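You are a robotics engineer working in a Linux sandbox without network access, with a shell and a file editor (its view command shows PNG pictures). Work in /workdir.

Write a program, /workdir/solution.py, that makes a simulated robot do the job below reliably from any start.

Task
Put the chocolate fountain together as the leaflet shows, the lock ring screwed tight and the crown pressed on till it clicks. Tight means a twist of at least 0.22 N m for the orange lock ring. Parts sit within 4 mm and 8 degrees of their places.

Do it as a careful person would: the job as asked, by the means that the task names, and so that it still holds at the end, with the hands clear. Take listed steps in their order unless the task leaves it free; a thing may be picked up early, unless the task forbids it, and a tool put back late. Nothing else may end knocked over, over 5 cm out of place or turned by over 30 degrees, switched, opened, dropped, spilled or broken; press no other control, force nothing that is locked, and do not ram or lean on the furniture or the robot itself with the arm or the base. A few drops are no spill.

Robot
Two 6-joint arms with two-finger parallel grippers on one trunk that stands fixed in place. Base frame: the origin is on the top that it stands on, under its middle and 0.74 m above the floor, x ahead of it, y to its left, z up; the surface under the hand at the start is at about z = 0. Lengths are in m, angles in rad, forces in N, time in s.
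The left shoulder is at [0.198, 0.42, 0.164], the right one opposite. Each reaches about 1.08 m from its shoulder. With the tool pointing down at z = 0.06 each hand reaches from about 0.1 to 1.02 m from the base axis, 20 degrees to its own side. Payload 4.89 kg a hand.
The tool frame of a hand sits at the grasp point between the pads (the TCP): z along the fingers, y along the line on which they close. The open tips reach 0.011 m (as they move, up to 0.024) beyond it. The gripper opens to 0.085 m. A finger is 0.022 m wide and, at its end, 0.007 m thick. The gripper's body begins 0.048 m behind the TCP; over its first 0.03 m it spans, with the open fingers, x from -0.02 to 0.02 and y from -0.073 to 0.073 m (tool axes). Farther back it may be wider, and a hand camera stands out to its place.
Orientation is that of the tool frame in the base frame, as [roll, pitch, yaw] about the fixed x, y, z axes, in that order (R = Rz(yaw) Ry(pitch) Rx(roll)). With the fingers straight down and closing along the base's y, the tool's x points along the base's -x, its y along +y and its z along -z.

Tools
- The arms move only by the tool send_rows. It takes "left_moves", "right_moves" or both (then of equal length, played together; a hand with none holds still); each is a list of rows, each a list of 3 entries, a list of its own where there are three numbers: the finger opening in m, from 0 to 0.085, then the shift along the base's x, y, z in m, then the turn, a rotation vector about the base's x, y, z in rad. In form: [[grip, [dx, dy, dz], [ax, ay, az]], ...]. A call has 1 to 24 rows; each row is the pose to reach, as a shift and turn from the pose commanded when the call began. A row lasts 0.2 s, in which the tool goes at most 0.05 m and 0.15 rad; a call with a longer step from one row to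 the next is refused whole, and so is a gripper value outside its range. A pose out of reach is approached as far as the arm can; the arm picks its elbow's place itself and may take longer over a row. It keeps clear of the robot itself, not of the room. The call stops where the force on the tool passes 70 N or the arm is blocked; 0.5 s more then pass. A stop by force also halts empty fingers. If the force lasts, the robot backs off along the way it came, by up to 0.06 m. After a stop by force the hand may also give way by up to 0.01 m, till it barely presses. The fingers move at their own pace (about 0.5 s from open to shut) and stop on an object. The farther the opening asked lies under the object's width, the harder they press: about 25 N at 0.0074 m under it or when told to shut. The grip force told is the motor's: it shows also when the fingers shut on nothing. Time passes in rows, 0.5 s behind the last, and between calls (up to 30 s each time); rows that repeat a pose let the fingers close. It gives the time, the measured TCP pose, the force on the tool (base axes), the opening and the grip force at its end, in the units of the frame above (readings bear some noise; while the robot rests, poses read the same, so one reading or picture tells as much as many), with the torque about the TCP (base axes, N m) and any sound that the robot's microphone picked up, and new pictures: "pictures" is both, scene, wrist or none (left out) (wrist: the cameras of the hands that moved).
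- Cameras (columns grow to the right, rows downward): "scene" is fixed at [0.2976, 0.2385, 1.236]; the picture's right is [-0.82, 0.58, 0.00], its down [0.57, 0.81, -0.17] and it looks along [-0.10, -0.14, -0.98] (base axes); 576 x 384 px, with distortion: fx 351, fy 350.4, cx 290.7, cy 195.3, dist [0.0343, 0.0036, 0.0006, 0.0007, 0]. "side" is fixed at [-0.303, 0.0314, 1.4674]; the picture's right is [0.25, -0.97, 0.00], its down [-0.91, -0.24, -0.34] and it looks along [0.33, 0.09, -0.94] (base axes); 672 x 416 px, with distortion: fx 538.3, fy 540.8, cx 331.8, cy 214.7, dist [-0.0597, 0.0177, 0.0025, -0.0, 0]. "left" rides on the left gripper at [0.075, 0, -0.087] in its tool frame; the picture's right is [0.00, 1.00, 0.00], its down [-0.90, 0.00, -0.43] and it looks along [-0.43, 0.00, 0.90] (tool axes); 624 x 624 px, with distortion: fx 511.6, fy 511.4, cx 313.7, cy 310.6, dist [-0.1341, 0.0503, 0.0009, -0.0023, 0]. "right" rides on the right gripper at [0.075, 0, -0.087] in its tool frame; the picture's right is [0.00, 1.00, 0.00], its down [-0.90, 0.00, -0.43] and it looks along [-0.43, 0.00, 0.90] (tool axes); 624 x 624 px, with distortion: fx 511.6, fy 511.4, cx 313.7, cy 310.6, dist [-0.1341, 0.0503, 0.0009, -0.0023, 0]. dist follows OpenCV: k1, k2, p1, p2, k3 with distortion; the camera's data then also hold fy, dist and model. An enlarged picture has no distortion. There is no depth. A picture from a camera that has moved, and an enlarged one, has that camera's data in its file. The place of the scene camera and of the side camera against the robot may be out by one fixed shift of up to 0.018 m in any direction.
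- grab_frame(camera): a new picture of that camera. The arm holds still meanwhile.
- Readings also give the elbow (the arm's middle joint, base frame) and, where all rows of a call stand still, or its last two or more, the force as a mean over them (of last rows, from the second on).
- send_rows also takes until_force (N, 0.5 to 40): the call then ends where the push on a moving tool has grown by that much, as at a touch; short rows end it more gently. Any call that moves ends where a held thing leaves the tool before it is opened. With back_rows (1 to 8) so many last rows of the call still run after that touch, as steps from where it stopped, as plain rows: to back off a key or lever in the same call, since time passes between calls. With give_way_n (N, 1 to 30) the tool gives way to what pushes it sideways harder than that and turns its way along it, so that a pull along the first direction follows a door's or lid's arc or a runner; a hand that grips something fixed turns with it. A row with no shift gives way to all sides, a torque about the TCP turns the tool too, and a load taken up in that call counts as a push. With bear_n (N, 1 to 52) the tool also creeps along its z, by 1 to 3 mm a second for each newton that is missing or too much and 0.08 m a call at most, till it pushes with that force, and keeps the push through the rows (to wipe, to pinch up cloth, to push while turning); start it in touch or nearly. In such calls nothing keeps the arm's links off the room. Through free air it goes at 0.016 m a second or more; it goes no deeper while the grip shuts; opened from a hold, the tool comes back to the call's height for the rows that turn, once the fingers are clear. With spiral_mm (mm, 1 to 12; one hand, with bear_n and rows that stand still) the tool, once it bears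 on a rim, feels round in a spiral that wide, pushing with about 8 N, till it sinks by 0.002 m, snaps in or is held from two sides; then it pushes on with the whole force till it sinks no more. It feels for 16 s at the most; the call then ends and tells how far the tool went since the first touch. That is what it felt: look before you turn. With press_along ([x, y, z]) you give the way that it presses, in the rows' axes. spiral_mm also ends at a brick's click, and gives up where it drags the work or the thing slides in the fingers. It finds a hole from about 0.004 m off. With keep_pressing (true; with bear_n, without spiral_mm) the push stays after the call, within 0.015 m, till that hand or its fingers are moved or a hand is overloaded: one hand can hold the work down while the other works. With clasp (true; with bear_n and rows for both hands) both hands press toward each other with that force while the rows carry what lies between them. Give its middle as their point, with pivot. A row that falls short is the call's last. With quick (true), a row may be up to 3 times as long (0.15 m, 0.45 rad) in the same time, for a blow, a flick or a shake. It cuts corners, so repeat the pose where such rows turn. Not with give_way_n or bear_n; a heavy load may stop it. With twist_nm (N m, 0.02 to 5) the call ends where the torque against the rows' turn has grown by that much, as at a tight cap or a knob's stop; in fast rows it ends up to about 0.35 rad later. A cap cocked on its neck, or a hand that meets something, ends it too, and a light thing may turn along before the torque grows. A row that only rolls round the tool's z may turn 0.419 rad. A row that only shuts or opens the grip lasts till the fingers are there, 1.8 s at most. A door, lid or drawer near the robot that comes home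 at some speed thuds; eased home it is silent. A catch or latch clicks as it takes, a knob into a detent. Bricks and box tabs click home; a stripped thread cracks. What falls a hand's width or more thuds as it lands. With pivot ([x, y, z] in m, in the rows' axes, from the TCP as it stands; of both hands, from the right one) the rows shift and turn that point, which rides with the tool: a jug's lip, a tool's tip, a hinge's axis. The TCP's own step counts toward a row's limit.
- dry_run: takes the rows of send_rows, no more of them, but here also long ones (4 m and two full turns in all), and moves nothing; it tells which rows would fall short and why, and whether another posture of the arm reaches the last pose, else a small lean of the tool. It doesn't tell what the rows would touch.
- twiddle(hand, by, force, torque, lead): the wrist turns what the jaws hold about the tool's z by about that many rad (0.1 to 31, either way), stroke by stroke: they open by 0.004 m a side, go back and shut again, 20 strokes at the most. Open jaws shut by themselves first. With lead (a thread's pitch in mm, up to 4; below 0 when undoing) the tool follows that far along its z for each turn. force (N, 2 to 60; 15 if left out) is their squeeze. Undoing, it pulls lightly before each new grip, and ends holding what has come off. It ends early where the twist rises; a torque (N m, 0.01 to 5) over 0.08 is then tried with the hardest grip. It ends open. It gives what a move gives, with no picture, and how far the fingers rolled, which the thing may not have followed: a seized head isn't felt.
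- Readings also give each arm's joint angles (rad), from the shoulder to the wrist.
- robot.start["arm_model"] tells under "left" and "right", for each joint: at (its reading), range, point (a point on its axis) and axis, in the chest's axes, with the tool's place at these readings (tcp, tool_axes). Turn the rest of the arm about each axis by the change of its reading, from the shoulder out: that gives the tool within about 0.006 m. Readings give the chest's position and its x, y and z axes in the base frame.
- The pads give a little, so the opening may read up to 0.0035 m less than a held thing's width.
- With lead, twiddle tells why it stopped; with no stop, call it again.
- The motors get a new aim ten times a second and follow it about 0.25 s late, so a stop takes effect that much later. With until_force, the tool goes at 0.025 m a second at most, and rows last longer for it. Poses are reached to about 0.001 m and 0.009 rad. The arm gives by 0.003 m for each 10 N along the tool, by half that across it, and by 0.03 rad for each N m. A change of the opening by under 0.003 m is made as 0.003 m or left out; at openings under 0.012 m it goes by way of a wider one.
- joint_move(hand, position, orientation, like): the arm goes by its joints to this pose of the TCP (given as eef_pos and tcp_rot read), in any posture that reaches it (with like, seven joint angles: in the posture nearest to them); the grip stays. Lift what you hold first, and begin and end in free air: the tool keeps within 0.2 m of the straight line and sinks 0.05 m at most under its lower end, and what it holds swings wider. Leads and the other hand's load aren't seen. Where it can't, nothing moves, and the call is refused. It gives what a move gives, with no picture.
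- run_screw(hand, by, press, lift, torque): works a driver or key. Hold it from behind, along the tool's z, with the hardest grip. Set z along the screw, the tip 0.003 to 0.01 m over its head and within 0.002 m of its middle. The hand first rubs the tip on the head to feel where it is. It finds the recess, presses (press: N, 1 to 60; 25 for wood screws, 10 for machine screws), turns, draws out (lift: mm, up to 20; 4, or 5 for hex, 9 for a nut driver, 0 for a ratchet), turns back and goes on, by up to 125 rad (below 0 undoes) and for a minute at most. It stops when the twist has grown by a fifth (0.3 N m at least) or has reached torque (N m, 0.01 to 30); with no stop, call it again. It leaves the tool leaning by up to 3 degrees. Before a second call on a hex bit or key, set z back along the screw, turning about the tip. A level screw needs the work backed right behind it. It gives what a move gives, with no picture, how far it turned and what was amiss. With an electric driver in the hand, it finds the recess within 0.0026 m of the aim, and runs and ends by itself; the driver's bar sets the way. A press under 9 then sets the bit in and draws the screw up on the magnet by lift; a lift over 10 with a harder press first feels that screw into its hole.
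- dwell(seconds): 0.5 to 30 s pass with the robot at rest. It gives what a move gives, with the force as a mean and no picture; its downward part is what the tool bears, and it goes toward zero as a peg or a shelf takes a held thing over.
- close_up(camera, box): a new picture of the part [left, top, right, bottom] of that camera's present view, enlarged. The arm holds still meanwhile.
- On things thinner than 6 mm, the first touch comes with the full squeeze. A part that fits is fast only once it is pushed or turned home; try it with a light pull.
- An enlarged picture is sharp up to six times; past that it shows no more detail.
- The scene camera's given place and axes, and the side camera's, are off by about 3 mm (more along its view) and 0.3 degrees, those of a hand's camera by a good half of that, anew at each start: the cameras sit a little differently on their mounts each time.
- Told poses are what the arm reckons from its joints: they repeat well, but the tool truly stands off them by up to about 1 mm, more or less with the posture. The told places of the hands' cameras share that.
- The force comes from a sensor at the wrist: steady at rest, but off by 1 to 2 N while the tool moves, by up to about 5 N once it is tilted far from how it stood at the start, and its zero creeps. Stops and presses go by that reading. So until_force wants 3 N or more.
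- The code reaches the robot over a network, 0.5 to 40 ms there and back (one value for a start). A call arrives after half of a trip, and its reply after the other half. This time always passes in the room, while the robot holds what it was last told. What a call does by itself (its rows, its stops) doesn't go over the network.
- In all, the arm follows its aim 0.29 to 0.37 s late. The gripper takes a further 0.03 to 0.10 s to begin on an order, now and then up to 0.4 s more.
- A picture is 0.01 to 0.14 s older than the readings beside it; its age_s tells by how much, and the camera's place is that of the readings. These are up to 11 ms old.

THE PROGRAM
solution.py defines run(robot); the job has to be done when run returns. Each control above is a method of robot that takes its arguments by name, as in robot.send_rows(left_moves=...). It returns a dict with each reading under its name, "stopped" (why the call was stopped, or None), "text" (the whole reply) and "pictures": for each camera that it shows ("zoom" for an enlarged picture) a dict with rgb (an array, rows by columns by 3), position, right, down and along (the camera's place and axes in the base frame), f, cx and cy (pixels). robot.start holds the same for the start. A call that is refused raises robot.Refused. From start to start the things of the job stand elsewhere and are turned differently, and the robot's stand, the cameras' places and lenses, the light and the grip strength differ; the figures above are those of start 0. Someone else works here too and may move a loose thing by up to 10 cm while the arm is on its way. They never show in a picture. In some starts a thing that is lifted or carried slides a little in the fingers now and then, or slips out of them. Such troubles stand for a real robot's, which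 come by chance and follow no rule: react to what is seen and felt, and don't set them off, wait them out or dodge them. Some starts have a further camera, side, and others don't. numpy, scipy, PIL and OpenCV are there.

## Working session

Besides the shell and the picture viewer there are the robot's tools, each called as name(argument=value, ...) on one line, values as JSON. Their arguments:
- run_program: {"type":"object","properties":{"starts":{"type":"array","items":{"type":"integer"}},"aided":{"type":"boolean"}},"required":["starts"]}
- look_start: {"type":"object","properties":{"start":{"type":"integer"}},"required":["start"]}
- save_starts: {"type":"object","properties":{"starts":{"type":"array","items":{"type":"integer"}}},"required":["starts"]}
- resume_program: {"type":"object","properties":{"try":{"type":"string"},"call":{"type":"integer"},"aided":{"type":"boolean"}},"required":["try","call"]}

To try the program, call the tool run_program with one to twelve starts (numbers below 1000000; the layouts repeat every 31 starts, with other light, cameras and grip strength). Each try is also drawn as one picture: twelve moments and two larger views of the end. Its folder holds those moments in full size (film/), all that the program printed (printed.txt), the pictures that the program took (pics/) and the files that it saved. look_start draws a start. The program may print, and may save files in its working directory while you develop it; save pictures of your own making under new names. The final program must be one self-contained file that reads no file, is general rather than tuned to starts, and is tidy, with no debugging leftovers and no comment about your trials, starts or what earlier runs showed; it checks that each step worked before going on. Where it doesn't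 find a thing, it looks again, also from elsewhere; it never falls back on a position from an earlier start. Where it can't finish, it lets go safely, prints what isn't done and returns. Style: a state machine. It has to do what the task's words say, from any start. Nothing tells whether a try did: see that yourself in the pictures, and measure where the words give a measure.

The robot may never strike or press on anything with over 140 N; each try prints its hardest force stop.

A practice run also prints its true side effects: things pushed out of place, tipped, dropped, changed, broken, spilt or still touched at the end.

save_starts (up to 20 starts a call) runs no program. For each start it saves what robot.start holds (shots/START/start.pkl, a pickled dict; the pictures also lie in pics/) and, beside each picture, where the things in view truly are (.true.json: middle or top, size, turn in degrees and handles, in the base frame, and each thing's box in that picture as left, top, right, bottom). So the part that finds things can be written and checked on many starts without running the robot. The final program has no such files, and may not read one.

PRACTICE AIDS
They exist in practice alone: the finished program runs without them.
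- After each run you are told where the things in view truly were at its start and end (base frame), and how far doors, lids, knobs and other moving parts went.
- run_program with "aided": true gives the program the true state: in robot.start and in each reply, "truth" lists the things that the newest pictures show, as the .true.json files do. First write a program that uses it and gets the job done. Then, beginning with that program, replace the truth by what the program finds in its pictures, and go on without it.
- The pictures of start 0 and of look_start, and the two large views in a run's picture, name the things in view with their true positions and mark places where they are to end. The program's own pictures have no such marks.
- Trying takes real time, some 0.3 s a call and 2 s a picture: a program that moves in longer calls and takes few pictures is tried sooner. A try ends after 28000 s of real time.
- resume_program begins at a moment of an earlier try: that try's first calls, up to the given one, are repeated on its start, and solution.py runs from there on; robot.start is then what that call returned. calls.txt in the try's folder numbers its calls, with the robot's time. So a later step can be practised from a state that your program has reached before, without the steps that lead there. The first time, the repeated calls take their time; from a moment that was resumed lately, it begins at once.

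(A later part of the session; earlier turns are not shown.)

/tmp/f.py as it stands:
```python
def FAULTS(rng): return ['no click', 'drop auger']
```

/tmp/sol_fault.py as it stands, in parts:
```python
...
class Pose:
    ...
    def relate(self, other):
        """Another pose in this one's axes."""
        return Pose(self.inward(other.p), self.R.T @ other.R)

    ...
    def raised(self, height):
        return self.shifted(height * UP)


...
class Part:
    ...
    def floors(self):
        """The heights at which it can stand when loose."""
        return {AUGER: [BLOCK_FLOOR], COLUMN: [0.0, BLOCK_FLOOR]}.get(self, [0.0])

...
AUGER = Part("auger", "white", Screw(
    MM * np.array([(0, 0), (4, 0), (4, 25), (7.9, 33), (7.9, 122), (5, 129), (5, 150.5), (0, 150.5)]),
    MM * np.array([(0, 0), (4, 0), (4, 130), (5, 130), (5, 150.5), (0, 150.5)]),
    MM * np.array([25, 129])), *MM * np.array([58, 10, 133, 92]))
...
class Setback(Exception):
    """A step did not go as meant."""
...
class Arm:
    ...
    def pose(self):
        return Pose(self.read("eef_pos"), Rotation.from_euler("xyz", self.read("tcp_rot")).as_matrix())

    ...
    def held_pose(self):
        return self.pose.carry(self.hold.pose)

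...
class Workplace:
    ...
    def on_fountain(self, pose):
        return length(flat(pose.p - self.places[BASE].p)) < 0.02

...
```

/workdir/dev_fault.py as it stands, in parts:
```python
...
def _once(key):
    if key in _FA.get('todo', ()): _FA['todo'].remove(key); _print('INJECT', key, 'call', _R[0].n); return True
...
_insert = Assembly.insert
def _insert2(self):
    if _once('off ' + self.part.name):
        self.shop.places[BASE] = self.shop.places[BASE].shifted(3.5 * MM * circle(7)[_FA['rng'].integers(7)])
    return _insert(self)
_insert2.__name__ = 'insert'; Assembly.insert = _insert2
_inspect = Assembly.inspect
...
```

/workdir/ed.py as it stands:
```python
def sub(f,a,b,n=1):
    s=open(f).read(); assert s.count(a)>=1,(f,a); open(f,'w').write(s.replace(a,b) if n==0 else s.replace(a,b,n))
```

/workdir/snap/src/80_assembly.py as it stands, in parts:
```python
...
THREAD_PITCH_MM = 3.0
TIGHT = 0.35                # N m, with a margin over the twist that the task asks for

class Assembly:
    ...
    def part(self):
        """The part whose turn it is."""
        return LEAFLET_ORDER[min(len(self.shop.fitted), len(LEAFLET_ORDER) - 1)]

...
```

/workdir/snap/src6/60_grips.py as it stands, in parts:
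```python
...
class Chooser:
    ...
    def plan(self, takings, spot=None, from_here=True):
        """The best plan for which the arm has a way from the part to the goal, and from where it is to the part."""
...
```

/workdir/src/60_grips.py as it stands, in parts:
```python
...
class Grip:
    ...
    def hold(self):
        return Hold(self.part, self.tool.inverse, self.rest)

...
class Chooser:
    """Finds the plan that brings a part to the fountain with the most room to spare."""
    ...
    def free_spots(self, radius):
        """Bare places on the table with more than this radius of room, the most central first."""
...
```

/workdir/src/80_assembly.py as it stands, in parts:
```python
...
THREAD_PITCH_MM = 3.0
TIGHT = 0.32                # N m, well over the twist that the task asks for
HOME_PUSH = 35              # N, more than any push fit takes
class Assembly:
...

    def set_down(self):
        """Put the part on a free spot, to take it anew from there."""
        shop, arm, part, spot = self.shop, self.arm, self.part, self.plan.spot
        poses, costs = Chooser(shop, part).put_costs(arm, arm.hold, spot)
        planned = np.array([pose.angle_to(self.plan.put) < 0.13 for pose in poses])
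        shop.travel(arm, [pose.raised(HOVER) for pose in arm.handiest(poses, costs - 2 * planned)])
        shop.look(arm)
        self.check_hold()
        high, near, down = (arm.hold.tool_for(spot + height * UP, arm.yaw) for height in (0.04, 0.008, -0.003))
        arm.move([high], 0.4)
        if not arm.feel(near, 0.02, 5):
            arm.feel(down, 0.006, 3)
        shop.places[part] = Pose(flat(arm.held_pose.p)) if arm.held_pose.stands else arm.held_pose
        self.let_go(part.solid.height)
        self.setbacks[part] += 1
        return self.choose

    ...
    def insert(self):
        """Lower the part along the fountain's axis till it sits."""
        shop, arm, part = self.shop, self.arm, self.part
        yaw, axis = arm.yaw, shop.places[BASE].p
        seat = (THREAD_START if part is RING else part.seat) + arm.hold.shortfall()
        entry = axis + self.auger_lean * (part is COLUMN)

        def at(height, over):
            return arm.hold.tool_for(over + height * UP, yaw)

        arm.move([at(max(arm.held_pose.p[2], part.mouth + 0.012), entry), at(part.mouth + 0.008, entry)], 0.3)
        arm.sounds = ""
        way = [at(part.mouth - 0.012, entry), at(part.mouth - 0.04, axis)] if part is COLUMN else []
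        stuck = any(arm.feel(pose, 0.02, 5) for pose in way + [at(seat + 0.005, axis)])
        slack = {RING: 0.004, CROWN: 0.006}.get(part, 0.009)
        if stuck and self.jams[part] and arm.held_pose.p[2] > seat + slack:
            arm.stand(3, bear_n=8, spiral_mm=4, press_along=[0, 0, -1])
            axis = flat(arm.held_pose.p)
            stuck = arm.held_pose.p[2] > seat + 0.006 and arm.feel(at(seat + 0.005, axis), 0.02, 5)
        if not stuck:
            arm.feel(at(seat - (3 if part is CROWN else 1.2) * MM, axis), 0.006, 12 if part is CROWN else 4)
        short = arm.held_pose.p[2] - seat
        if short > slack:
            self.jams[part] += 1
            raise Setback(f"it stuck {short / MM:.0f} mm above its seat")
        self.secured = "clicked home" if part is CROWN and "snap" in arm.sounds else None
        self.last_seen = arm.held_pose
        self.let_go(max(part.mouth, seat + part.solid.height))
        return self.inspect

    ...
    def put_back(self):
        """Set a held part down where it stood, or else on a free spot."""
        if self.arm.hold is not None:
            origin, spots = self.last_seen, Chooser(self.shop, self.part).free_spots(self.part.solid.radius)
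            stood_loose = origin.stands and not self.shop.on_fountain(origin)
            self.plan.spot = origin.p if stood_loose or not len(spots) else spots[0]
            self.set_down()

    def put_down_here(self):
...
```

```bash
cd /workdir && python3 - <<'EOF'
from ed import sub
f='src/80_assembly.py'
sub(f,'''            self.jams[part] += 1
            raise Setback(f"it stuck''','''            self.jams[part] += 1
            if self.jams[part] % 2 == 0 and part is not AUGER:
                self.plan.spot = self.resting_spot()        # the next attempt begins with a new grip
            raise Setback(f"it stuck''')
sub(f,'''        """Set a held part down where it stood, or else on a free spot."""
        if self.arm.hold is not None:
            origin, spots = self.last_seen, Chooser(self.shop, self.part).free_spots(self.part.solid.radius)
            stood_loose = origin.stands and not self.shop.on_fountain(origin)
            self.plan.spot = origin.p if stood_loose or not len(spots) else spots[0]
            self.set_down()
''','''        """Set a held part down out of the way."""
        if self.arm.hold is not None:
            self.plan.spot = self.resting_spot()
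            self.set_down()
''')
sub(f,'''    def set_down(self):
''','''    def resting_spot(self):
        """Where the held part can be left: where it stood, or else on a free spot."""
        origin, spots = self.last_seen, Chooser(self.shop, self.part).free_spots(self.part.solid.radius)
        stood_well = origin.stands and abs(origin.p[2] - self.part.floors[0]) < 0.003
        return origin.p if stood_well or not len(spots) else spots[0]

    def set_down(self):
''')
sub(f,"TIGHT = 0.32 ","TIGHT = 0.35 ")
sub('dev_fault.py','''    return _insert(self)
''','''    if _once('jam ' + self.part.name):
        self.arm.hold.pose = self.arm.pose.relate(self.arm.held_pose.raised(0.014))
    return _insert(self)
''')
open('/tmp/f.py','w').write('''
def FAULTS(rng):
    names = ['basin', 'lock ring', 'auger', 'column', 'large tier', 'medium tier', 'small tier', 'crown']
    out = []
    for n in rng.choice(names, 3, replace=False): out += ['jam ' + str(n)] * (1 if n == 'auger' else 2)
    return out + (['loosen'] if rng.random() < 0.5 else [])
''')
EOF
sed -n '/def free_spots/,/^    def [a-z_]*(/p' src/60_grips.py; sed -n '/def put_costs/,/^    def [a-z_]*(/p' src/60_grips.py; awk 'length>120{print FILENAME": "FNR}' src/*.py; ./build.sh dev_log.py dev_fault.py /tmp/f.py
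```

```text
    def free_spots(self, radius):
        """Bare places on the table with more than this radius of room, the most central first."""
        table = self.shop.table
        spots = table.points[::5, ::5][table.work_area[::5, ::5] > 0.5]
        spots = spots[table.at(table.bare, spots[:, None] + (radius + 0.015) * square(1, 0.4)).all(axis=1)]
        posts = self.shop.posts([self.part])
        room = (length(spots[:, None, :2] - posts[:, :2]) - posts[:, 2]).min(axis=1) - radius
        order = np.argsort(length(spots - [0.35, 0.05, 0]) - 2 * np.minimum(room, 0.08))
        return spots[order][room[order] > 0.025]

    def ready(self, place):
    def put_costs(self, arm, hold, spot=None):
        """Tool poses that put the part on the fountain, or on a spot of the table, and their costs."""
        part = self.part
        foot = spot if spot is not None else self.shop.places[BASE].p + (part.seat + hold.shortfall()) * UP
        poses = [hold.tool_for(foot, yaw) for yaw in YAWS]
        rise = max(part.mouth + 0.02 - foot[2], HOVER) if spot is None else HOVER
        shop, handled = (self.shop.foreseen(part, done=True), [BASE]) if spot is None else (self.shop, [part])
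        planner = shop.planner(arm, handled, hold, part.grip_width + 2 * GAPS[0], other_parked=True)
        return poses, self.cramp(planner, poses, straight_up(rise))

    def takings(self, place, grips=None):
2430 solution.py
```

run_program(starts=[628,641,3,5,12,19,22,26], aided=true)

```text
start 628: the program ran to its end; ended at 742 s after 288 calls; force stops 12, the hardest at 108 N; side effects: cf crown on the floor; picture: runs/040_start628/film.png
truly, at the start (base frame, m): fountain base middle [0.407, 0.215, 0.046], turned -88.0 degrees; fountain basin middle [0.369, 0.45, 0.016], turned 16.0 degrees; white auger middle [0.404, -0.026, 0.082], turned -97.0 degrees; fountain column middle [0.501, -0.088, 0.071], turned 15.0 degrees; large tier middle [0.281, -0.038, 0.018], turned 3.0 degrees; medium tier middle [0.382, -0.301, 0.017], turned 133.0 degrees; small tier middle [0.116, -0.058, 0.015], turned -75.0 degrees; orange lock ring middle [0.179, 0.486, 0.007], turned 5.0 degrees; purple crown middle [0.234, 0.216, 0.012], turned 139.0 degrees; drying block middle [0.409, 0.01, 0.015], turned -97.0 degrees; milk pan middle [0.68, -0.36, 0.049], turned -90.0 degrees; leaflet middle [0.666, 0.233, 0.133], turned -82.0 degrees
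truly, at the end (base frame, m): fountain base middle [0.301, 0.217, 0.046], turned -94.0 degrees; fountain basin middle [0.302, 0.217, 0.071], turned -32.0 degrees; white auger middle [0.167, 0.18, 0.034], turned -108.0 degrees; fountain column middle [0.181, 0.168, 0.043], turned -159.0 degrees; large tier middle [0.165, 0.182, 0.034], turned 160.0 degrees; medium tier middle [0.147, 0.196, 0.025], turned 29.0 degrees; small tier middle [-0.023, 0.214, 0.015], turned -92.0 degrees; orange lock ring middle [0.301, 0.217, 0.084], turned -72.0 degrees; purple crown middle [-1.018, 0.183, -0.728], turned -117.0 degrees
mm from its seat, leaning by 0.4 degrees
INJECT jam crown call 251
crown: it stuck 13 mm above its seat
INJECT jam crown call 256
crown: it stuck 18 mm above its seat
crown: the left arm was stopped: stopped in row 8 (left hand): the force on the tool passed its limit at 98 N (the readings are from after the stop); the commanded pose is now the measured one
crown: the left arm was stopped: stopped in row 5 (left hand): the force on the tool passed its limit at 72 N (the readings are from after the stop); the commanded pose is now the measured one
crown: the left arm was stopped: stopped in row 4 (left hand): the force on the tool passed its limit at 80 N (the readings are from after the stop); the commanded pose is now the measured one
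crown: the left arm was stopped: stopped in row 5 (left hand): the force on the tool passed its limit at 74 N (the readings are from after the stop); the commanded pose is now the measured one
crown: the left arm was stopped: stopped in row 4 (left hand): the force on the tool passed its limit at 96 N (the readings are from after the stop); the commanded pose is now the measured one
crown: the left arm was stopped: stopped in row 4 (left hand): the force on the tool passed its limit at 76 N (the readings are from after the stop); the commanded pose is now the measured one
crown: the left arm was stopped: stopped in row 4 (left hand): the force on the tool passed its limit at 75 N (the readings are from after the stop); the commanded pose is now the measured one
crown: the left arm was stopped: stopped in row 4 (left hand): the force on the tool passed its limit at 88 N (the readings are from after the stop); the commanded pose is now the measured one
crown: the left arm was stopped: stopped in row 4 (left hand): the force on the tool passed its limit at 75 N (the readings are from after the stop); the commanded pose is now the measured one
crown: the left arm was stopped: stopped in row 4 (left hand): the force on the tool passed its limit at 108 N (the readings are from after the stop); the commanded pose is now the measured one
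crown: the left arm was stopped: stopped in row 4 (left hand): the force on the tool passed its limit at 85 N (the readings are from after the stop); the commanded pose is now the measured one
crown: the left arm was stopped: stopped in row 4 (left hand): the force on the tool passed its limit at 94 N (the readings are from after the stop); the commanded pose is now the measured one
Not done: crown

start 641: the program ran to its end; ended at 1012 s after 347 calls; force stops 0; side effects: none; picture: runs/040_start641/film.png
truly, at the start (base frame, m): fountain base middle [0.452, 0.116, 0.046], turned -98.0 degrees; fountain basin middle [0.23, 0.246, 0.016], turned 117.0 degrees; white auger middle [0.458, -0.139, 0.082], turned -101.0 degrees; fountain column middle [0.471, -0.072, 0.077], turned -101.0 degrees; large tier middle [0.265, 0.009, 0.018], turned -88.0 degrees; medium tier middle [0.366, -0.3, 0.017], turned -48.0 degrees; small tier middle [0.215, -0.22, 0.015], turned 85.0 degrees; orange lock ring middle [0.369, 0.482, 0.007], turned -155.0 degrees; purple crown middle [0.498, 0.261, 0.012], turned -22.0 degrees; milk pan middle [0.68, -0.41, 0.049], turned -90.0 degrees; leaflet middle [0.709, 0.127, 0.133], turned -92.0 degrees; drying block middle [0.465, -0.104, 0.015], turned -101.0 degrees
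truly, at the end (base frame, m): fountain base middle [0.451, 0.116, 0.046], turned -98.0 degrees; fountain basin middle [0.451, 0.116, 0.071], turned 90.0 degrees; white auger middle [0.451, 0.116, 0.134], turned -87.0 degrees; fountain column middle [0.451, 0.116, 0.143], turned -74.0 degrees; large tier middle [0.451, 0.116, 0.121], turned -19.0 degrees; medium tier middle [0.451, 0.116, 0.155], turned -17.0 degrees; small tier middle [0.451, 0.116, 0.184], turned 115.0 degrees; orange lock ring middle [0.451, 0.116, 0.084], turned -97.0 degrees; purple crown middle [0.451, 0.116, 0.216], turned -21.0 degrees
['jam auger', 'jam basin', 'jam basin', 'jam large tier', 'jam large tier', 'loosen']
INJECT jam basin call 36
basin: it stuck 14 mm above its seat
INJECT jam basin call 41
basin: it stuck 27 mm above its seat
basin: fitted, +0.5 mm from its seat, leaning by 0.1 degrees
lock ring: screwed tight with 0.41 N m, -0.2 mm from its seat, leaning by 0.6 degrees
INJECT loosen call 106
lock ring: it is tight above its seat
lock ring: screwed tight with 0.37 N m, -0.3 mm from its seat, leaning by 0.7 degrees
INJECT jam auger call 152
auger: it stuck 14 mm above its seat
auger: it stuck 12 mm above its seat
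auger: it stuck 10 mm above its seat
auger: fitted, +0.4 mm from its seat, leaning by 5.4 degrees
column: the left arm was stopped: stopped in row 7 (left hand): the held thing left the tool; the commanded pose is now the measured one
column: the left arm was stopped: stopped in row 7 (left hand): the held thing left the tool; the commanded pose is now the measured one
column: fitted, -0.0 mm from its seat, leaning by 0.0 degrees
INJECT jam large tier call 236
large tier: it stuck 14 mm above its seat
INJECT jam large tier call 242
large tier: it stuck 12 mm above its seat
large tier: fitted, +0.7 mm from its seat, leaning by 0.9 degrees
medium tier: fitted, +0.5 mm from its seat, leaning by 0.3 degrees
small tier: it is not where it was
small tier: fitted, +0.1 mm from its seat, leaning by 0.6 degrees
crown: clicked home, +0.1 mm from its seat, leaning by 0.3 degrees
The fountain is put together.

start 3: the program ran to its end; ended at 914 s after 306 calls; force stops 0; side effects: none; picture: runs/040_start3/film.png
truly, at the start (base frame, m): fountain base middle [0.314, -0.042, 0.046], turned -52.0 degrees; fountain basin middle [0.111, 0.209, 0.016], turned 57.0 degrees; white auger middle [0.439, -0.349, 0.082], turned -95.0 degrees; fountain column middle [0.11, -0.187, 0.071], turned 61.0 degrees; large tier middle [0.303, -0.285, 0.018], turned -170.0 degrees; medium tier middle [0.409, -0.497, 0.017], turned 110.0 degrees; small tier middle [0.224, -0.477, 0.015], turned -60.0 degrees; orange lock ring middle [0.415, 0.243, 0.007], turned -85.0 degrees; purple crown middle [0.465, -0.069, 0.012], turned 6.0 degrees; milk pan middle [0.68, -0.61, 0.049], turned -90.0 degrees; leaflet middle [0.665, -0.021, 0.133], turned -82.0 degrees; drying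 block middle [0.443, -0.314, 0.015], turned -95.0 degrees
truly, at the end (base frame, m): fountain base middle [0.314, -0.04, 0.046], turned -52.0 degrees; fountain basin middle [0.314, -0.04, 0.071], turned 57.0 degrees; white auger middle [0.314, -0.041, 0.134], turned -75.0 degrees; fountain column middle [0.314, -0.041, 0.143], turned 58.0 degrees; large tier middle [0.314, -0.041, 0.121], turned -141.0 degrees; medium tier middle [0.314, -0.041, 0.155], turned -176.0 degrees; small tier middle [0.314, -0.041, 0.184], turned 27.0 degrees; orange lock ring middle [0.314, -0.04, 0.084], turned -55.0 degrees; purple crown middle [0.314, -0.041, 0.216], turned 31.0 degrees
['jam auger', 'jam column', 'jam column', 'jam lock ring', 'jam lock ring', 'loosen']
basin: fitted, +0.6 mm from its seat, leaning by 0.2 degrees
INJECT jam lock ring call 55
lock ring: it stuck 13 mm above its seat
INJECT jam lock ring call 60
lock ring: it stuck 14 mm above its seat
lock ring: screwed tight with 0.43 N m, +0.6 mm from its seat, leaning by 0.5 degrees
INJECT loosen call 102
lock ring: it is tight above its seat
lock ring: screwed tight with 0.49 N m, +0.4 mm from its seat, leaning by 0.6 degrees
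INJECT jam auger call 150
auger: it stuck 14 mm above its seat
auger: it stuck 13 mm above its seat
auger: fitted, +1.7 mm from its seat, leaning by 0.8 degrees
INJECT jam column call 191
column: it stuck 13 mm above its seat
INJECT jam column call 199
column: it stuck 12 mm above its seat
column: fitted, +0.0 mm from its seat, leaning by 0.2 degrees
large tier: fitted, +0.6 mm from its seat, leaning by 0.3 degrees
medium tier: fitted, +0.2 mm from its seat, leaning by 0.2 degrees
small tier: fitted, +0.6 mm from its seat, leaning by 1.2 degrees
crown: clicked home, +0.3 mm from its seat, leaning by 0.4 degrees
The fountain is put together.

start 5: the program ran to its end; ended at 1390 s after 507 calls; force stops 0; side effects: cf small on the floor; picture: runs/040_start5/film.png
truly, at the start (base frame, m): fountain base middle [0.203, -0.004, 0.046], turned -69.0 degrees; fountain basin middle [0.125, 0.221, 0.016], turned -20.0 degrees; white auger middle [0.448, -0.246, 0.082], turned -98.0 degrees; fountain column middle [0.435, -0.005, 0.071], turned 178.0 degrees; large tier middle [0.28, -0.188, 0.018], turned 1.0 degrees; medium tier middle [0.41, -0.369, 0.017], turned 136.0 degrees; small tier middle [0.228, -0.404, 0.015], turned -175.0 degrees; orange lock ring middle [0.446, 0.278, 0.007], turned -11.0 degrees; purple crown middle [0.438, 0.074, 0.012], turned 86.0 degrees; milk pan middle [0.63, -0.56, 0.049], turned -90.0 degrees; leaflet middle [0.638, -0.086, 0.133], turned -88.0 degrees; drying block middle [0.453, -0.21, 0.015], turned -98.0 degrees
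truly, at the end (base frame, m): fountain base middle [0.203, -0.003, 0.046], turned -70.0 degrees; fountain basin middle [0.203, -0.003, 0.071], turned -58.0 degrees; white auger middle [0.203, -0.003, 0.134], turned -106.0 degrees; fountain column middle [0.203, -0.003, 0.143], turned 163.0 degrees; large tier middle [0.203, -0.003, 0.121], turned 18.0 degrees; medium tier middle [0.202, -0.003, 0.154], turned 137.0 degrees; small tier middle [-0.345, -0.046, -0.725], turned -12.0 degrees; orange lock ring middle [0.203, -0.003, 0.084], turned 89.0 degrees; purple crown middle [0.438, 0.074, 0.012], turned 86.0 degrees; milk pan middle [0.63, -0.56, 0.049], turned -90.0 degrees
['jam basin', 'jam basin', 'jam small tier', 'jam small tier', 'jam large tier', 'jam large tier', 'loosen']
basin: the left arm was stopped: stopped in row 7 (left hand): the held thing left the tool; the commanded pose is now the measured one
basin: the left arm was stopped: stopped in row 6 (left hand): the held thing left the tool; the commanded pose is now the measured one
basin: the left arm was stopped: stopped in row 6 (left hand): the held thing left the tool; the commanded pose is now the measured one
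INJECT jam basin call 75
basin: it stuck 13 mm above its seat
INJECT jam basin call 80
basin: it stuck 27 mm above its seat
basin: fitted, -0.4 mm from its seat, leaning by 0.0 degrees
lock ring: screwed tight with 0.46 N m, -0.4 mm from its seat, leaning by 0.3 degrees
INJECT loosen call 142
lock ring: it is tight above its seat
lock ring: screwed tight with 0.39 N m, -0.4 mm from its seat, leaning by 0.2 degrees
auger: fitted, -0.9 mm from its seat, leaning by 0.2 degrees
column: fitted, +0.2 mm from its seat, leaning by 0.3 degrees
INJECT jam large tier call 226
large tier: it stuck 16 mm above its seat
INJECT jam large tier call 232
large tier: it stuck 14 mm above its seat
large tier: fitted, +0.3 mm from its seat, leaning by 0.7 degrees
medium tier: fitted, -0.1 mm from its seat, leaning by 0.2 degrees
INJECT jam small tier call 302
small tier: it stuck 14 mm above its seat
small tier: the right arm was stopped: stopped in row 13 (right hand): the held thing left the tool; the commanded pose is now the measured one
small tier: it is not on the fountain
small tier: can't find the small tier
small tier: it is not on the fountain
small tier: can't find the small tier
small tier: it is not on the fountain
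small tier: can't find the small tier
small tier: it is not on the fountain
small tier: can't find the small tier
small tier: it is not on the fountain
small tier: can't find the small tier
small tier: it is not on the fountain
Not done: small tier, crown

start 12: the program ran to its end; ended at 1254 s after 482 calls; force stops 0; side effects: none; picture: runs/040_start12/film.png
truly, at the start (base frame, m): fountain base middle [0.301, 0.043, 0.046], turned 102.0 degrees; fountain basin middle [0.414, 0.374, 0.016], turned -11.0 degrees; white auger middle [0.526, -0.106, 0.082], turned -67.0 degrees; fountain column middle [0.42, 0.209, 0.071], turned -150.0 degrees; large tier middle [0.312, -0.179, 0.018], turned -81.0 degrees; medium tier middle [0.514, -0.304, 0.017], turned -132.0 degrees; small tier middle [0.265, -0.327, 0.015], turned -122.0 degrees; orange lock ring middle [0.202, 0.504, 0.007], turned 111.0 degrees; purple crown middle [0.23, 0.327, 0.012], turned -168.0 degrees; leaflet middle [0.681, 0.094, 0.133], turned -91.0 degrees; milk pan middle [0.68, -0.51, 0.049], turned -90.0 degrees; drying block middle [0.512, -0.073, 0.015], turned -67.0 degrees
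truly, at the end (base frame, m): fountain base middle [0.304, 0.042, 0.046], turned 105.0 degrees; fountain basin middle [0.304, 0.042, 0.071], turned -98.0 degrees; white auger middle [0.358, 0.125, 0.008], turned 26.0 degrees; fountain column middle [0.274, 0.262, 0.046], turned -150.0 degrees; large tier middle [0.273, 0.264, 0.046], turned 73.0 degrees; medium tier middle [0.261, 0.281, 0.04], turned 149.0 degrees; small tier middle [0.251, 0.298, 0.032], turned 62.0 degrees; orange lock ring middle [0.304, 0.042, 0.084], turned 32.0 degrees; purple crown middle [0.236, 0.32, 0.023], turned -140.0 degrees
['jam basin', 'jam basin', 'jam lock ring', 'jam lock ring', 'jam crown', 'jam crown']
basin: it is not where it was
INJECT jam basin call 45
basin: it stuck 14 mm above its seat
INJECT jam basin call 50
basin: it stuck 13 mm above its seat
basin: fitted, +0.2 mm from its seat, leaning by 0.1 degrees
INJECT jam lock ring call 89
lock ring: it stuck 14 mm above its seat
INJECT jam lock ring call 94
lock ring: it stuck 14 mm above its seat
lock ring: screwed tight with 0.39 N m, -0.1 mm from its seat, leaning by 0.7 degrees
auger: fitted, -0.7 mm from its seat, leaning by 6.0 degrees
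column: fitted, +0.5 mm from its seat, leaning by 0.2 degrees
large tier: fitted, +0.6 mm from its seat, leaning by 0.5 degrees
medium tier: fitted, +0.6 mm from its seat, leaning by 0.5 degrees
small tier: fitted, +0.3 mm from its seat, leaning by 0.3 degrees
INJECT jam crown call 249
crown: it stuck 14 mm above its seat
INJECT jam crown call 254
crown: it stuck 18 mm above its seat
crown: it is not where it was
crown: can't find the crown
crown: can't find the crown
crown: can't find the crown
crown: can't find the crown
crown: can't find the crown
crown: can't find the crown
crown: can't find the crown
crown: can't find the crown
crown: can't find the crown
Not done: crown

start 19: the program ran to its end; ended at 1836 s after 742 calls; force stops 0; side effects: none; picture: runs/040_start19/film.png
truly, at the start (base frame, m): fountain base middle [0.448, 0.026, 0.046], turned 176.0 degrees; fountain basin middle [0.389, 0.244, 0.016], turned 127.0 degrees; white auger middle [0.405, -0.193, 0.082], turned -98.0 degrees; fountain column middle [0.162, 0.035, 0.071], turned 167.0 degrees; large tier middle [0.258, -0.129, 0.018], turned 88.0 degrees; medium tier middle [0.404, -0.356, 0.017], turned 19.0 degrees; small tier middle [0.117, -0.259, 0.015], turned 159.0 degrees; orange lock ring middle [0.24, 0.045, 0.007], turned -57.0 degrees; purple crown middle [0.145, 0.294, 0.012], turned -87.0 degrees; leaflet middle [0.67, -0.069, 0.133], turned -89.0 degrees; milk pan middle [0.68, -0.51, 0.049], turned -90.0 degrees; drying block middle [0.41, -0.158, 0.015], turned -98.0 degrees
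truly, at the end (base frame, m): fountain base middle [0.446, 0.025, 0.046], turned 178.0 degrees; fountain basin middle [0.446, 0.025, 0.071], turned 96.0 degrees; white auger middle [0.27, 0.167, 0.008], turned -133.0 degrees; fountain column middle [0.216, 0.248, 0.064], turned 160.0 degrees; large tier middle [0.211, 0.239, 0.051], turned 99.0 degrees; medium tier middle [0.219, 0.254, 0.073], turned 102.0 degrees; small tier middle [0.228, 0.271, 0.096], turned 178.0 degrees; orange lock ring middle [0.446, 0.025, 0.084], turned -78.0 degrees; purple crown middle [0.238, 0.289, 0.121], turned -53.0 degrees
['jam large tier', 'jam large tier', 'jam crown', 'jam crown', 'jam basin', 'jam basin']
INJECT jam basin call 36
basin: it stuck 14 mm above its seat
INJECT jam basin call 41
basin: it stuck 27 mm above its seat
basin: fitted, +0.6 mm from its seat, leaning by 0.2 degrees
lock ring: screwed tight with 0.39 N m, -0.5 mm from its seat, leaning by 0.7 degrees
auger: fitted, +2.3 mm from its seat, leaning by 5.4 degrees
column: fitted, +0.5 mm from its seat, leaning by 0.4 degrees
INJECT jam large tier call 151
large tier: it stuck 15 mm above its seat
INJECT jam large tier call 157
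large tier: it stuck 15 mm above its seat
large tier: fitted, +0.7 mm from its seat, leaning by 1.1 degrees
medium tier: fitted, +0.7 mm from its seat, leaning by 0.7 degrees
small tier: fitted, +1.3 mm from its seat, leaning by 0.4 degrees
INJECT jam crown call 243
crown: it stuck 14 mm above its seat
INJECT jam crown call 248
crown: it stuck 17 mm above its seat
crown: the left arm fell short of its aim
crown: the left arm fell short of its aim
crown: can't find the crown
crown: can't find the crown
crown: can't find the crown
crown: can't find the crown
crown: no arm can bring it to the fountain from where it was seen
crown: can't find the crown
crown: can't find the crown
crown: no arm can bring it to the fountain from where it was seen
crown: can't find the crown
Not done: crown

start 22: the program ran to its end; ended at 799 s after 287 calls; force stops 0; side effects: none; picture: runs/040_start22/film.png
truly, at the start (base frame, m): fountain base middle [0.281, 0.1, 0.046], turned -102.0 degrees; fountain basin middle [0.365, 0.293, 0.016], turned 3.0 degrees; white auger middle [0.439, -0.085, 0.082], turned -97.0 degrees; fountain column middle [0.434, 0.166, 0.071], turned -85.0 degrees; large tier middle [0.202, -0.1, 0.018], turned -99.0 degrees; medium tier middle [0.436, -0.243, 0.017], turned 148.0 degrees; small tier middle [0.22, -0.253, 0.015], turned 135.0 degrees; orange lock ring middle [0.441, 0.477, 0.007], turned 29.0 degrees; purple crown middle [0.14, 0.208, 0.012], turned -77.0 degrees; leaflet middle [0.673, 0.243, 0.133], turned -79.0 degrees; drying block middle [0.444, -0.049, 0.015], turned -97.0 degrees; milk pan middle [0.68, -0.41, 0.049], turned -90.0 degrees
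truly, at the end (base frame, m): fountain base middle [0.28, 0.1, 0.046], turned -106.0 degrees; fountain basin middle [0.28, 0.1, 0.071], turned -2.0 degrees; white auger middle [0.28, 0.1, 0.134], turned -68.0 degrees; fountain column middle [0.281, 0.101, 0.143], turned -67.0 degrees; large tier middle [0.281, 0.101, 0.121], turned -135.0 degrees; medium tier middle [0.281, 0.101, 0.155], turned -123.0 degrees; small tier middle [0.281, 0.101, 0.184], turned -180.0 degrees; orange lock ring middle [0.28, 0.1, 0.084], turned -102.0 degrees; purple crown middle [0.281, 0.101, 0.216], turned -76.0 degrees
['jam lock ring', 'jam lock ring', 'jam large tier', 'jam large tier', 'jam medium tier', 'jam medium tier']
basin: fitted, -0.4 mm from its seat, leaning by 0.1 degrees
INJECT jam lock ring call 62
lock ring: it stuck 14 mm above its seat
INJECT jam lock ring call 67
lock ring: it stuck 14 mm above its seat
lock ring: screwed tight with 0.36 N m, -0.0 mm from its seat, leaning by 0.8 degrees
auger: fitted, -0.1 mm from its seat, leaning by 6.4 degrees
column: fitted, -0.1 mm from its seat, leaning by 0.1 degrees
large tier: it is not where it was
INJECT jam large tier call 168
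large tier: it stuck 14 mm above its seat
INJECT jam large tier call 174
large tier: it stuck 12 mm above its seat
large tier: fitted, +0.3 mm from its seat, leaning by 0.5 degrees
INJECT jam medium tier call 215
medium tier: it stuck 12 mm above its seat
INJECT jam medium tier call 220
medium tier: it stuck 11 mm above its seat
medium tier: fitted, +0.4 mm from its seat, leaning by 0.2 degrees
small tier: fitted, +0.6 mm from its seat, leaning by 0.6 degrees
crown: clicked home, +0.4 mm from its seat, leaning by 0.1 degrees
The fountain is put together.

start 26: the program ran to its end; ended at 842 s after 306 calls; force stops 0; side effects: none; picture: runs/040_start26/film.png
truly, at the start (base frame, m): fountain base middle [0.232, 0.149, 0.046], turned -97.0 degrees; fountain basin middle [0.313, 0.461, 0.016], turned 92.0 degrees; white auger middle [0.351, -0.087, 0.082], turned -94.0 degrees; fountain column middle [0.391, 0.257, 0.071], turned -60.0 degrees; large tier middle [0.173, -0.024, 0.018], turned 179.0 degrees; medium tier middle [0.389, -0.234, 0.017], turned -32.0 degrees; small tier middle [0.219, -0.228, 0.015], turned 175.0 degrees; orange lock ring middle [0.11, 0.294, 0.007], turned -132.0 degrees; purple crown middle [0.481, 0.019, 0.012], turned 166.0 degrees; leaflet middle [0.652, 0.153, 0.133], turned -86.0 degrees; milk pan middle [0.63, -0.36, 0.049], turned -90.0 degrees; drying block middle [0.353, -0.051, 0.015], turned -94.0 degrees
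truly, at the end (base frame, m): fountain base middle [0.231, 0.15, 0.046], turned -99.0 degrees; fountain basin middle [0.231, 0.15, 0.071], turned 40.0 degrees; white auger middle [0.231, 0.15, 0.134], turned -79.0 degrees; fountain column middle [0.231, 0.15, 0.143], turned -117.0 degrees; large tier middle [0.231, 0.15, 0.121], turned -167.0 degrees; medium tier middle [0.231, 0.15, 0.155], turned -13.0 degrees; small tier middle [0.231, 0.15, 0.184], turned -131.0 degrees; orange lock ring middle [0.231, 0.15, 0.084], turned -138.0 degrees; purple crown middle [0.231, 0.15, 0.216], turned -179.0 degrees
['jam basin', 'jam basin', 'jam small tier', 'jam small tier', 'jam column', 'jam column']
basin: the fingers met something on their way down
basin: it is not where it was
INJECT jam basin call 49
basin: it stuck 13 mm above its seat
INJECT jam basin call 54
basin: it stuck 25 mm above its seat
basin: fitted, -0.2 mm from its seat, leaning by 0.1 degrees
lock ring: screwed tight with 0.38 N m, -0.2 mm from its seat, leaning by 0.8 degrees
auger: fitted, -0.4 mm from its seat, leaning by 0.2 degrees
INJECT jam column call 139
column: it stuck 13 mm above its seat
INJECT jam column call 147
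column: it stuck 12 mm above its seat
column: fitted, -0.0 mm from its seat, leaning by 0.1 degrees
large tier: fitted, +0.4 mm from its seat, leaning by 0.2 degrees
medium tier: fitted, +0.4 mm from its seat, leaning by 0.2 degrees
small tier: the right arm was stopped: stopped in row 5 (right hand): the held thing left the tool; the commanded pose is now the measured one
INJECT jam small tier call 252
small tier: it stuck 15 mm above its seat
INJECT jam small tier call 257
small tier: it stuck 27 mm above its seat
small tier: fitted, +0.7 mm from its seat, leaning by 0.7 degrees
crown: clicked home, +0.4 mm from its seat, leaning by 0.3 degrees
The fountain is put together.
```

```bash
cd /workdir && for s in 628 12 19; do echo "#### $s"; awk '/INJECT jam crown/{c++} c>=1' runs/040_start$s/log.txt | head -32 | cut -c1-230 | sed -E 's/\[3\.1[0-9]*,[^]]*\] F|\[-3\.1[0-9]*,[^]]*\] F/F/; s/M\[[^]]*\]//; s/stopped in row [0-9]+ \((left|right) hand\): the force on the tool changed by as much as was asked.{0,25}/TOUCH/'; done; grep -c snap runs/040_start{628,12,19}/log.txt
```

```text
#### 628
#### 12
#### 19
runs/040_start628/log.txt:1
runs/040_start12/log.txt:1
runs/040_start19/log.txt:1
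```

```bash
cd /workdir && awk '/INJECT jam small/{c++} c>=1' runs/040_start5/log.txt | head -22 | cut -c1-260; echo; grep -h "left the tool" runs/0[2-4]*/log.txt | grep -v PRINT | sed -E 's/ -> \[[-0-9.]+,[-0-9.]+,([-0-9.]+)\].*stopped in row ([0-9]+).*/ z=\1 row \2/' | awk '{$1="";$2="";print}' | cut -c1-100 | sort | uniq -c | sort -rn | head -70
```

```text
      1   r7 [0,[0.0,0.0,35.0]] z=76.9 row 7
      1   r7 [0,[0.0,0.0,35.0]] z=74.1 row 6
      1   r5 [0,[0.7,-0.2,49.4]] z=130.7 row 5
      1   r5 [0,[0.6,-0.2,50.1]] z=131.0 row 5
      1   r5 [0,[0.2,-0.4,50.0]] z=127.6 row 5
      1   r5 [0,[0.1,-0.5,50.5]] z=111.7 row 5
      1   r5 [0,[-0.2,-0.1,50.8]] z=113.4 row 5
      1   r22 [0,[-0.4,0.6,-78.3]] {'until_force': 5} z=213.7 row 19
      1   r18 [0,[-54.6,446.6,149.2]] z=305.4 row 12
      1   r16 [0,[63.6,379.1,148.7]] z=271.8 row 5
      1   r13 [0,[-70.3,14.1,-0.2]] z=273.1 row 13
      1   l9 [0,[-152.9,-28.1,143.5]] z=370.8 row 8
      1   l7 [0,[0.0,0.0,35.0]] z=83.6 row 7
      1   l7 [0,[0.0,0.0,35.0]] z=83.3 row 7
      1   l7 [0,[0.0,0.0,35.0]] z=80.1 row 7
      1   l7 [0,[0.0,0.0,35.0]] z=66.2 row 7
      1   l7 [0,[0.0,0.0,35.0]] z=65.6 row 7
      1   l7 [0,[0.0,0.0,35.0]] z=61.0 row 6
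      1   l7 [0,[0.0,0.0,35.0]] z=60.6 row 6
      1   l7 [0,[0.0,0.0,35.0]] z=59.2 row 7
      1   l7 [0,[0.0,0.0,35.0]] z=57.7 row 6
      1   l7 [0,[0.0,0.0,35.0]] z=56.6 row 6
      1   l7 [0,[0.0,0.0,35.0]] z=179.2 row 7
      1   l7 [0,[0.0,0.0,35.0]] z=178.4 row 7
      1   l7 [0,[0.0,0.0,35.0]] z=172.7 row 7
      1   l5 [0,[0.3,0.6,49.8]] z=115.5 row 5
      1   l5 [0,[0.2,0.4,49.9]] z=111.6 row 5
      1   l5 [0,[-0.2,-0.2,50.6]] z=114.5 row 5
      1   l5 [0,[-0.1,0.4,50.3]] z=111.3 row 5
      1   l18 [0,[0.5,-38.1,-155.5]] z=226.5 row 15
      1   l18 [0,[-28.5,176.5,150.3]] z=62.2 row 10
      1   l16 [0,[-117.2,396.8,143.9]] z=401.2 row 7
      1   l14 [0,[213.3,230.6,178.6]] z=285.8 row 5
      1   l11 [0,[71.5,-207.0,58.1]] z=236.2 row 6
      1   l11 [0,[-11.9,222.7,149.0]] z=268.4 row 5
```

```bash
cd /workdir && cat > cl.sh <<'EOF'
#!/bin/bash
# compact log lines
sed -E 's/ \[-?[0-9.]+,-?[0-9.]+,-?[0-9.]+\] F\[/ F[/; s/M\[[^]]*\]//; s/stopped in row [0-9]+ \((left|right) hand\): the force on the tool changed by as much as was asked.{0,25}/TOUCH/' | cut -c1-${1:-220}
EOF
chmod +x cl.sh; for s in 628 12; do echo "#### $s"; awk '/== insert crown/{c++} c>=1' runs/040_start$s/log.txt | head -27 | ./cl.sh; done; awk '/== insert small/{c++} c>=1' runs/040_start5/log.txt | head -14 | ./cl.sh
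```

```text
#### 628
== insert crown t=667.3 call=251 cpu=83 
  252 t=670.0  l8 [0,[-27.4,-13.8,-26.7]]  -> [408.4,216.7,233.9] F[0.2,-1.5,1.7]  w0.04 g37.1  
  253 t=671.6  l6 [0,[-0.0,-0.1,-12.7]] {'until_force': 5} -> [408.8,216.9,228.8] F[-0.5,-0.3,0.3]  w0.04 g36.5 TOUCHli {'heard': 'snap'}
PRINT crown: it stuck 13 mm above its seat
== recover crown t=671.6 call=253 cpu=83 
  254 t=673.0  l4 [0,[0.0,0.0,17.4]]  -> [408.0,216.9,246.8] F[0.3,-0.3,-2.8]  w0.04 g36.8  
== carry crown t=673.0 call=254 cpu=83 
  255 t=674.5  l3 [0,[26.2,14.7,-0.6]]  -> [434.0,230.1,248.2] F[-5.6,-3.9,5.2]  w0.04 g36.6  
== align crown t=674.5 call=255 cpu=83 
  256 t=675.3  l1 [0,[0.0,0.0,0.0]] {'pictures': 'wrist'} -> [434.6,230.9,248.7] F[-2.6,-1.4,5.7]  w0.04 g37.1  
   fit#74 measure_hold crown e=0.71 c=0.59 d=1.33 p=[425.3 224.1 231.3] moved=[-7.5 -4.3 -5.3] lean=13.1 true_err [-2.5 -2.3  7. ] tilt 10
   fit#75 match_fountain fountain e=0.34 c=0.63 d=0.23 p=[407.  214.4   0.2] moved=[0.3 0.3 0.2] lean=0.0 true_err [1.  0.4 0.2] tilt 0
== insert crown t=675.3 call=256 cpu=85 
  257 t=679.3  l10 [0,[-19.3,-10.8,-20.8]]  -> [415.2,220.1,229.7] F[-2.1,-0.1,8.1]  w0.0396 g36.6  
  258 t=680.4  l6 [0,[0.1,-0.1,-14.8]] {'until_force': 5} -> [415.5,220.2,229.7] F[-0.2,0.0,-0.9]  w0.0396 g36.9 TOUCHli 
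  259 t=697.9  l3 [0,[0.0,0.0,0.0]] {'bear_n': 8,'spiral_mm': 4,'press_along': [0,0,-1]} -> [416.1,221.0,228.4] F[-0.5,-1.8,6.2]  w0.0396 g36.2  {'the left tool went since the first touch': [0.0006, 0.0009, -0.0014]}
  260 t=699.0  l6 [0,[0.1,-0.0,-13.5]] {'until_force': 5} -> [416.3,221.1,228.4] F[-0.1,-0.3,-1.2]  w0.0396 g36.2 TOUCHli 
PRINT crown: it stuck 18 mm above its seat
== recover crown t=699.0 call=260 cpu=85 
  261 t=700.3  l3 [0,[0.0,0.0,11.6]]  -> [416.7,221.5,239.7] F[0.6,-0.6,-2.7]  w0.0396 g36.6  
== set_down crown t=700.3 call=261 cpu=85 
  262 t=702.4  l10 [0,[-172.6,-1.6,-148.7]]  -> [255.3,214.3,241.0] F[5.6,-1.2,-0.7]  w0.0396 g37.1 stopped in row 8 (left hand): the force on the tool passed its limit at 98 N (the readings are from after the  {'stops s
PRINT crown: the left arm was stopped: stopped in row 8 (left hand): the force on the tool passed its limit at 98 N (the readings are from after the stop); the commanded pose is now the measured one
== recover crown t=702.4 call=262 cpu=85 
  263 t=703.6  l3 [0,[0.0,0.0,10.0]]  -> [254.1,215.1,250.5] F[-0.9,-1.4,-2.8]  w0.0396 g38.9  {'stops so far': '1, the hardest at 98 N'}
== set_down crown t=703.6 call=263 cpu=85 
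  264 t=705.2  l7 [0,[-10.0,4.8,-159.5]]  -> [246.5,211.1,226.0] F[0.4,-5.4,3.5]  w0.04 g38.0 stopped in row 5 (left hand): the force on the tool passed its limit at 72 N (the readings are from after the  {'stops so far'
#### 12
== insert crown t=710.4 call=249 cpu=108 
  250 t=713.0  l7 [0,[-0.1,30.2,-26.3]]  -> [300.2,40.0,235.5] F[-0.3,0.0,0.8]  w0.0418 g43.4  
  251 t=714.4  l6 [0,[0.5,-0.1,-13.1]] {'until_force': 5} -> [300.2,39.8,231.5] F[-0.7,0.9,-0.9]  w0.0418 g43.4 TOUCHli {'heard': 'snap'}
PRINT crown: it stuck 14 mm above its seat
== recover crown t=714.4 call=251 cpu=108 
  252 t=715.9  l4 [0,[0.0,0.0,15.9]]  -> [300.2,39.8,248.1] F[-0.6,0.4,-3.8]  w0.0418 g43.7  
== carry crown t=715.9 call=252 cpu=108 
  253 t=717.4  l3 [0,[0.5,-29.9,-0.7]]  -> [300.8,10.6,249.2] F[-0.5,5.6,1.3]  w0.0418 g43.8  
== align crown t=717.4 call=253 cpu=109 
  254 t=718.3  l1 [0,[0.0,0.0,0.0]] {'pictures': 'wrist'} -> [300.7,10.4,249.2] F[-0.5,5.7,1.4]  w0.0418 g43.9  
   fit#76 measure_hold crown e=0.83 c=0.36 d=1.36 p=[300.5  16.3 224.9] moved=[ -0.1   1.9 -10.9] lean=5.1 true_err [-0.4  0.4  2.9] tilt 9
   fit#77 match_fountain fountain e=0.21 c=0.52 d=0.29 p=[306.4  31.7  -0. ] moved=[  5.8 -12.1  -0. ] lean=0.0 true_err [ 5.4 -9.3 -0. ] tilt 3
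== insert crown t=718.3 call=254 cpu=110 
  255 t=721.6  l6 [0,[-0.0,26.6,-17.5]]  -> [301.5,36.1,231.6] F[-0.4,0.1,0.4]  w0.0418 g43.6  
  256 t=722.8  l6 [0,[-0.8,0.9,-12.9]] {'until_force': 5} -> [301.5,36.2,231.6] F[-0.1,-0.1,-1.9]  w0.0418 g44.2 TOUCHli 
  257 t=740.1  l3 [0,[0.0,0.0,0.0]] {'bear_n': 8,'spiral_mm': 4,'press_along': [0,0,-1]} -> [302.1,36.1,231.3] F[-1.1,1.7,5.7]  w0.0418 g43.4  {'the left tool went since the first touch': [0.0008, -0.0004, -0.0002]}
  258 t=741.3  l6 [0,[0.1,-0.0,-12.6]] {'until_force': 5} -> [302.1,35.9,231.3] F[-0.1,0.9,-2.3]  w0.0418 g43.2 TOUCHli 
PRINT crown: it stuck 18 mm above its seat
== recover crown t=741.3 call=258 cpu=110 
  259 t=742.6  l3 [0,[0.0,0.0,12.4]]  -> [302.5,36.4,243.5] F[-0.5,0.1,-3.9]  w0.0418 g43.0  
== set_down crown t=742.6 call=259 cpu=110 
  260 t=746.0  l13 [0,[-67.2,285.5,-148.8]]  -> [234.7,322.1,95.4] F[-0.6,1.3,2.6]  w0.0403 g38.2  
  261 t=746.9  l1 [0,[0.0,0.0,0.0]] {'pictures': 'wrist'} -> [234.8,322.0,95.2] F[-0.5,1.2,2.3]  w0.0403 g38.3  
   fit#78 measure_hold crown e=0.25 c=0.31 d=0.49 p=[231.9 327.9  85.7] moved=[1.9 1.2 0.2] lean=5.3 true_err [-7.  12.2 10.6] tilt 72
  262 t=748.8  l5 [0,[0.5,-0.1,-45.5]]  -> [236.4,321.9,53.2] F[-4.0,4.9,13.7]  w0.0396 g36.7  
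  263 t=750.0  l11 [0,[-1.1,0.0,-35.5]] {'until_force': 5} -> [236.5,322.0,52.0] F[0.6,1.3,0.4]  w0.0396 g36.6 TOUCHli 
  264 t=751.3  l2 [65,[0.0,0.0,0.0]]  -> [236.4,322.1,52.0] F[-0.7,2.0,0.8]  w0.0652 g0.1  
== insert small tier t=901.6 call=302 cpu=125 
  303 t=904.8  r10 [0,[70.5,-13.7,-25.8]]  -> [198.4,1.0,252.1] F[0.6,-0.6,-0.3]  w0.0335 g31.5  
  304 t=908.2  r15 [0,[-0.2,-0.1,-48.5]] {'until_force': 5} -> [198.3,1.1,212.6] F[0.4,-0.7,0.5]  w0.0335 g32.0 TOUCH 
PRINT small tier: it stuck 14 mm above its seat
== recover small tier t=908.2 call=304 cpu=125 
  305 t=910.0  r6 [0,[0.0,0.0,51.1]]  -> [197.7,0.9,263.9] F[0.3,-0.1,-1.2]  w0.0335 g31.8  
== carry small tier t=910.0 call=305 cpu=125 
  306 t=913.2  r13 [0,[-70.3,14.1,-0.2]]  -> [127.6,15.2,273.1] F[0.6,-0.4,-0.2]  w0.0 g24.3 stopped in row 13 (right hand): the held thing left the tool; the commanded pose is now the measured one {'heard': 'thud'}
PRINT small tier: the right arm was stopped: stopped in row 13 (right hand): the held thing left the tool; the commanded pose is now the measured one
== recover small tier t=913.2 call=306 cpu=126 
  307 t=914.7  r2 [58,[0.0,0.0,0.0]]  -> [127.4,15.2,273.1] F[0.7,-0.1,-0.2]  w0.0581 g0.0  
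  308 t=916.7  r7 [58,[0.0,0.0,85.0]]  -> [127.7,15.5,358.3] F[0.7,-0.4,-1.2]  w0.0581 g0.1  {'heard': 'thud, thud'}
== inspect small tier t=916.7 call=308 cpu=126 
  309 t=920.4  r15 [58,[54.3,-90.8,-22.4]]  -> [181.6,-75.3,335.7] F[-0.1,1.5,-0.6]  w0.0581 g0.0  
```

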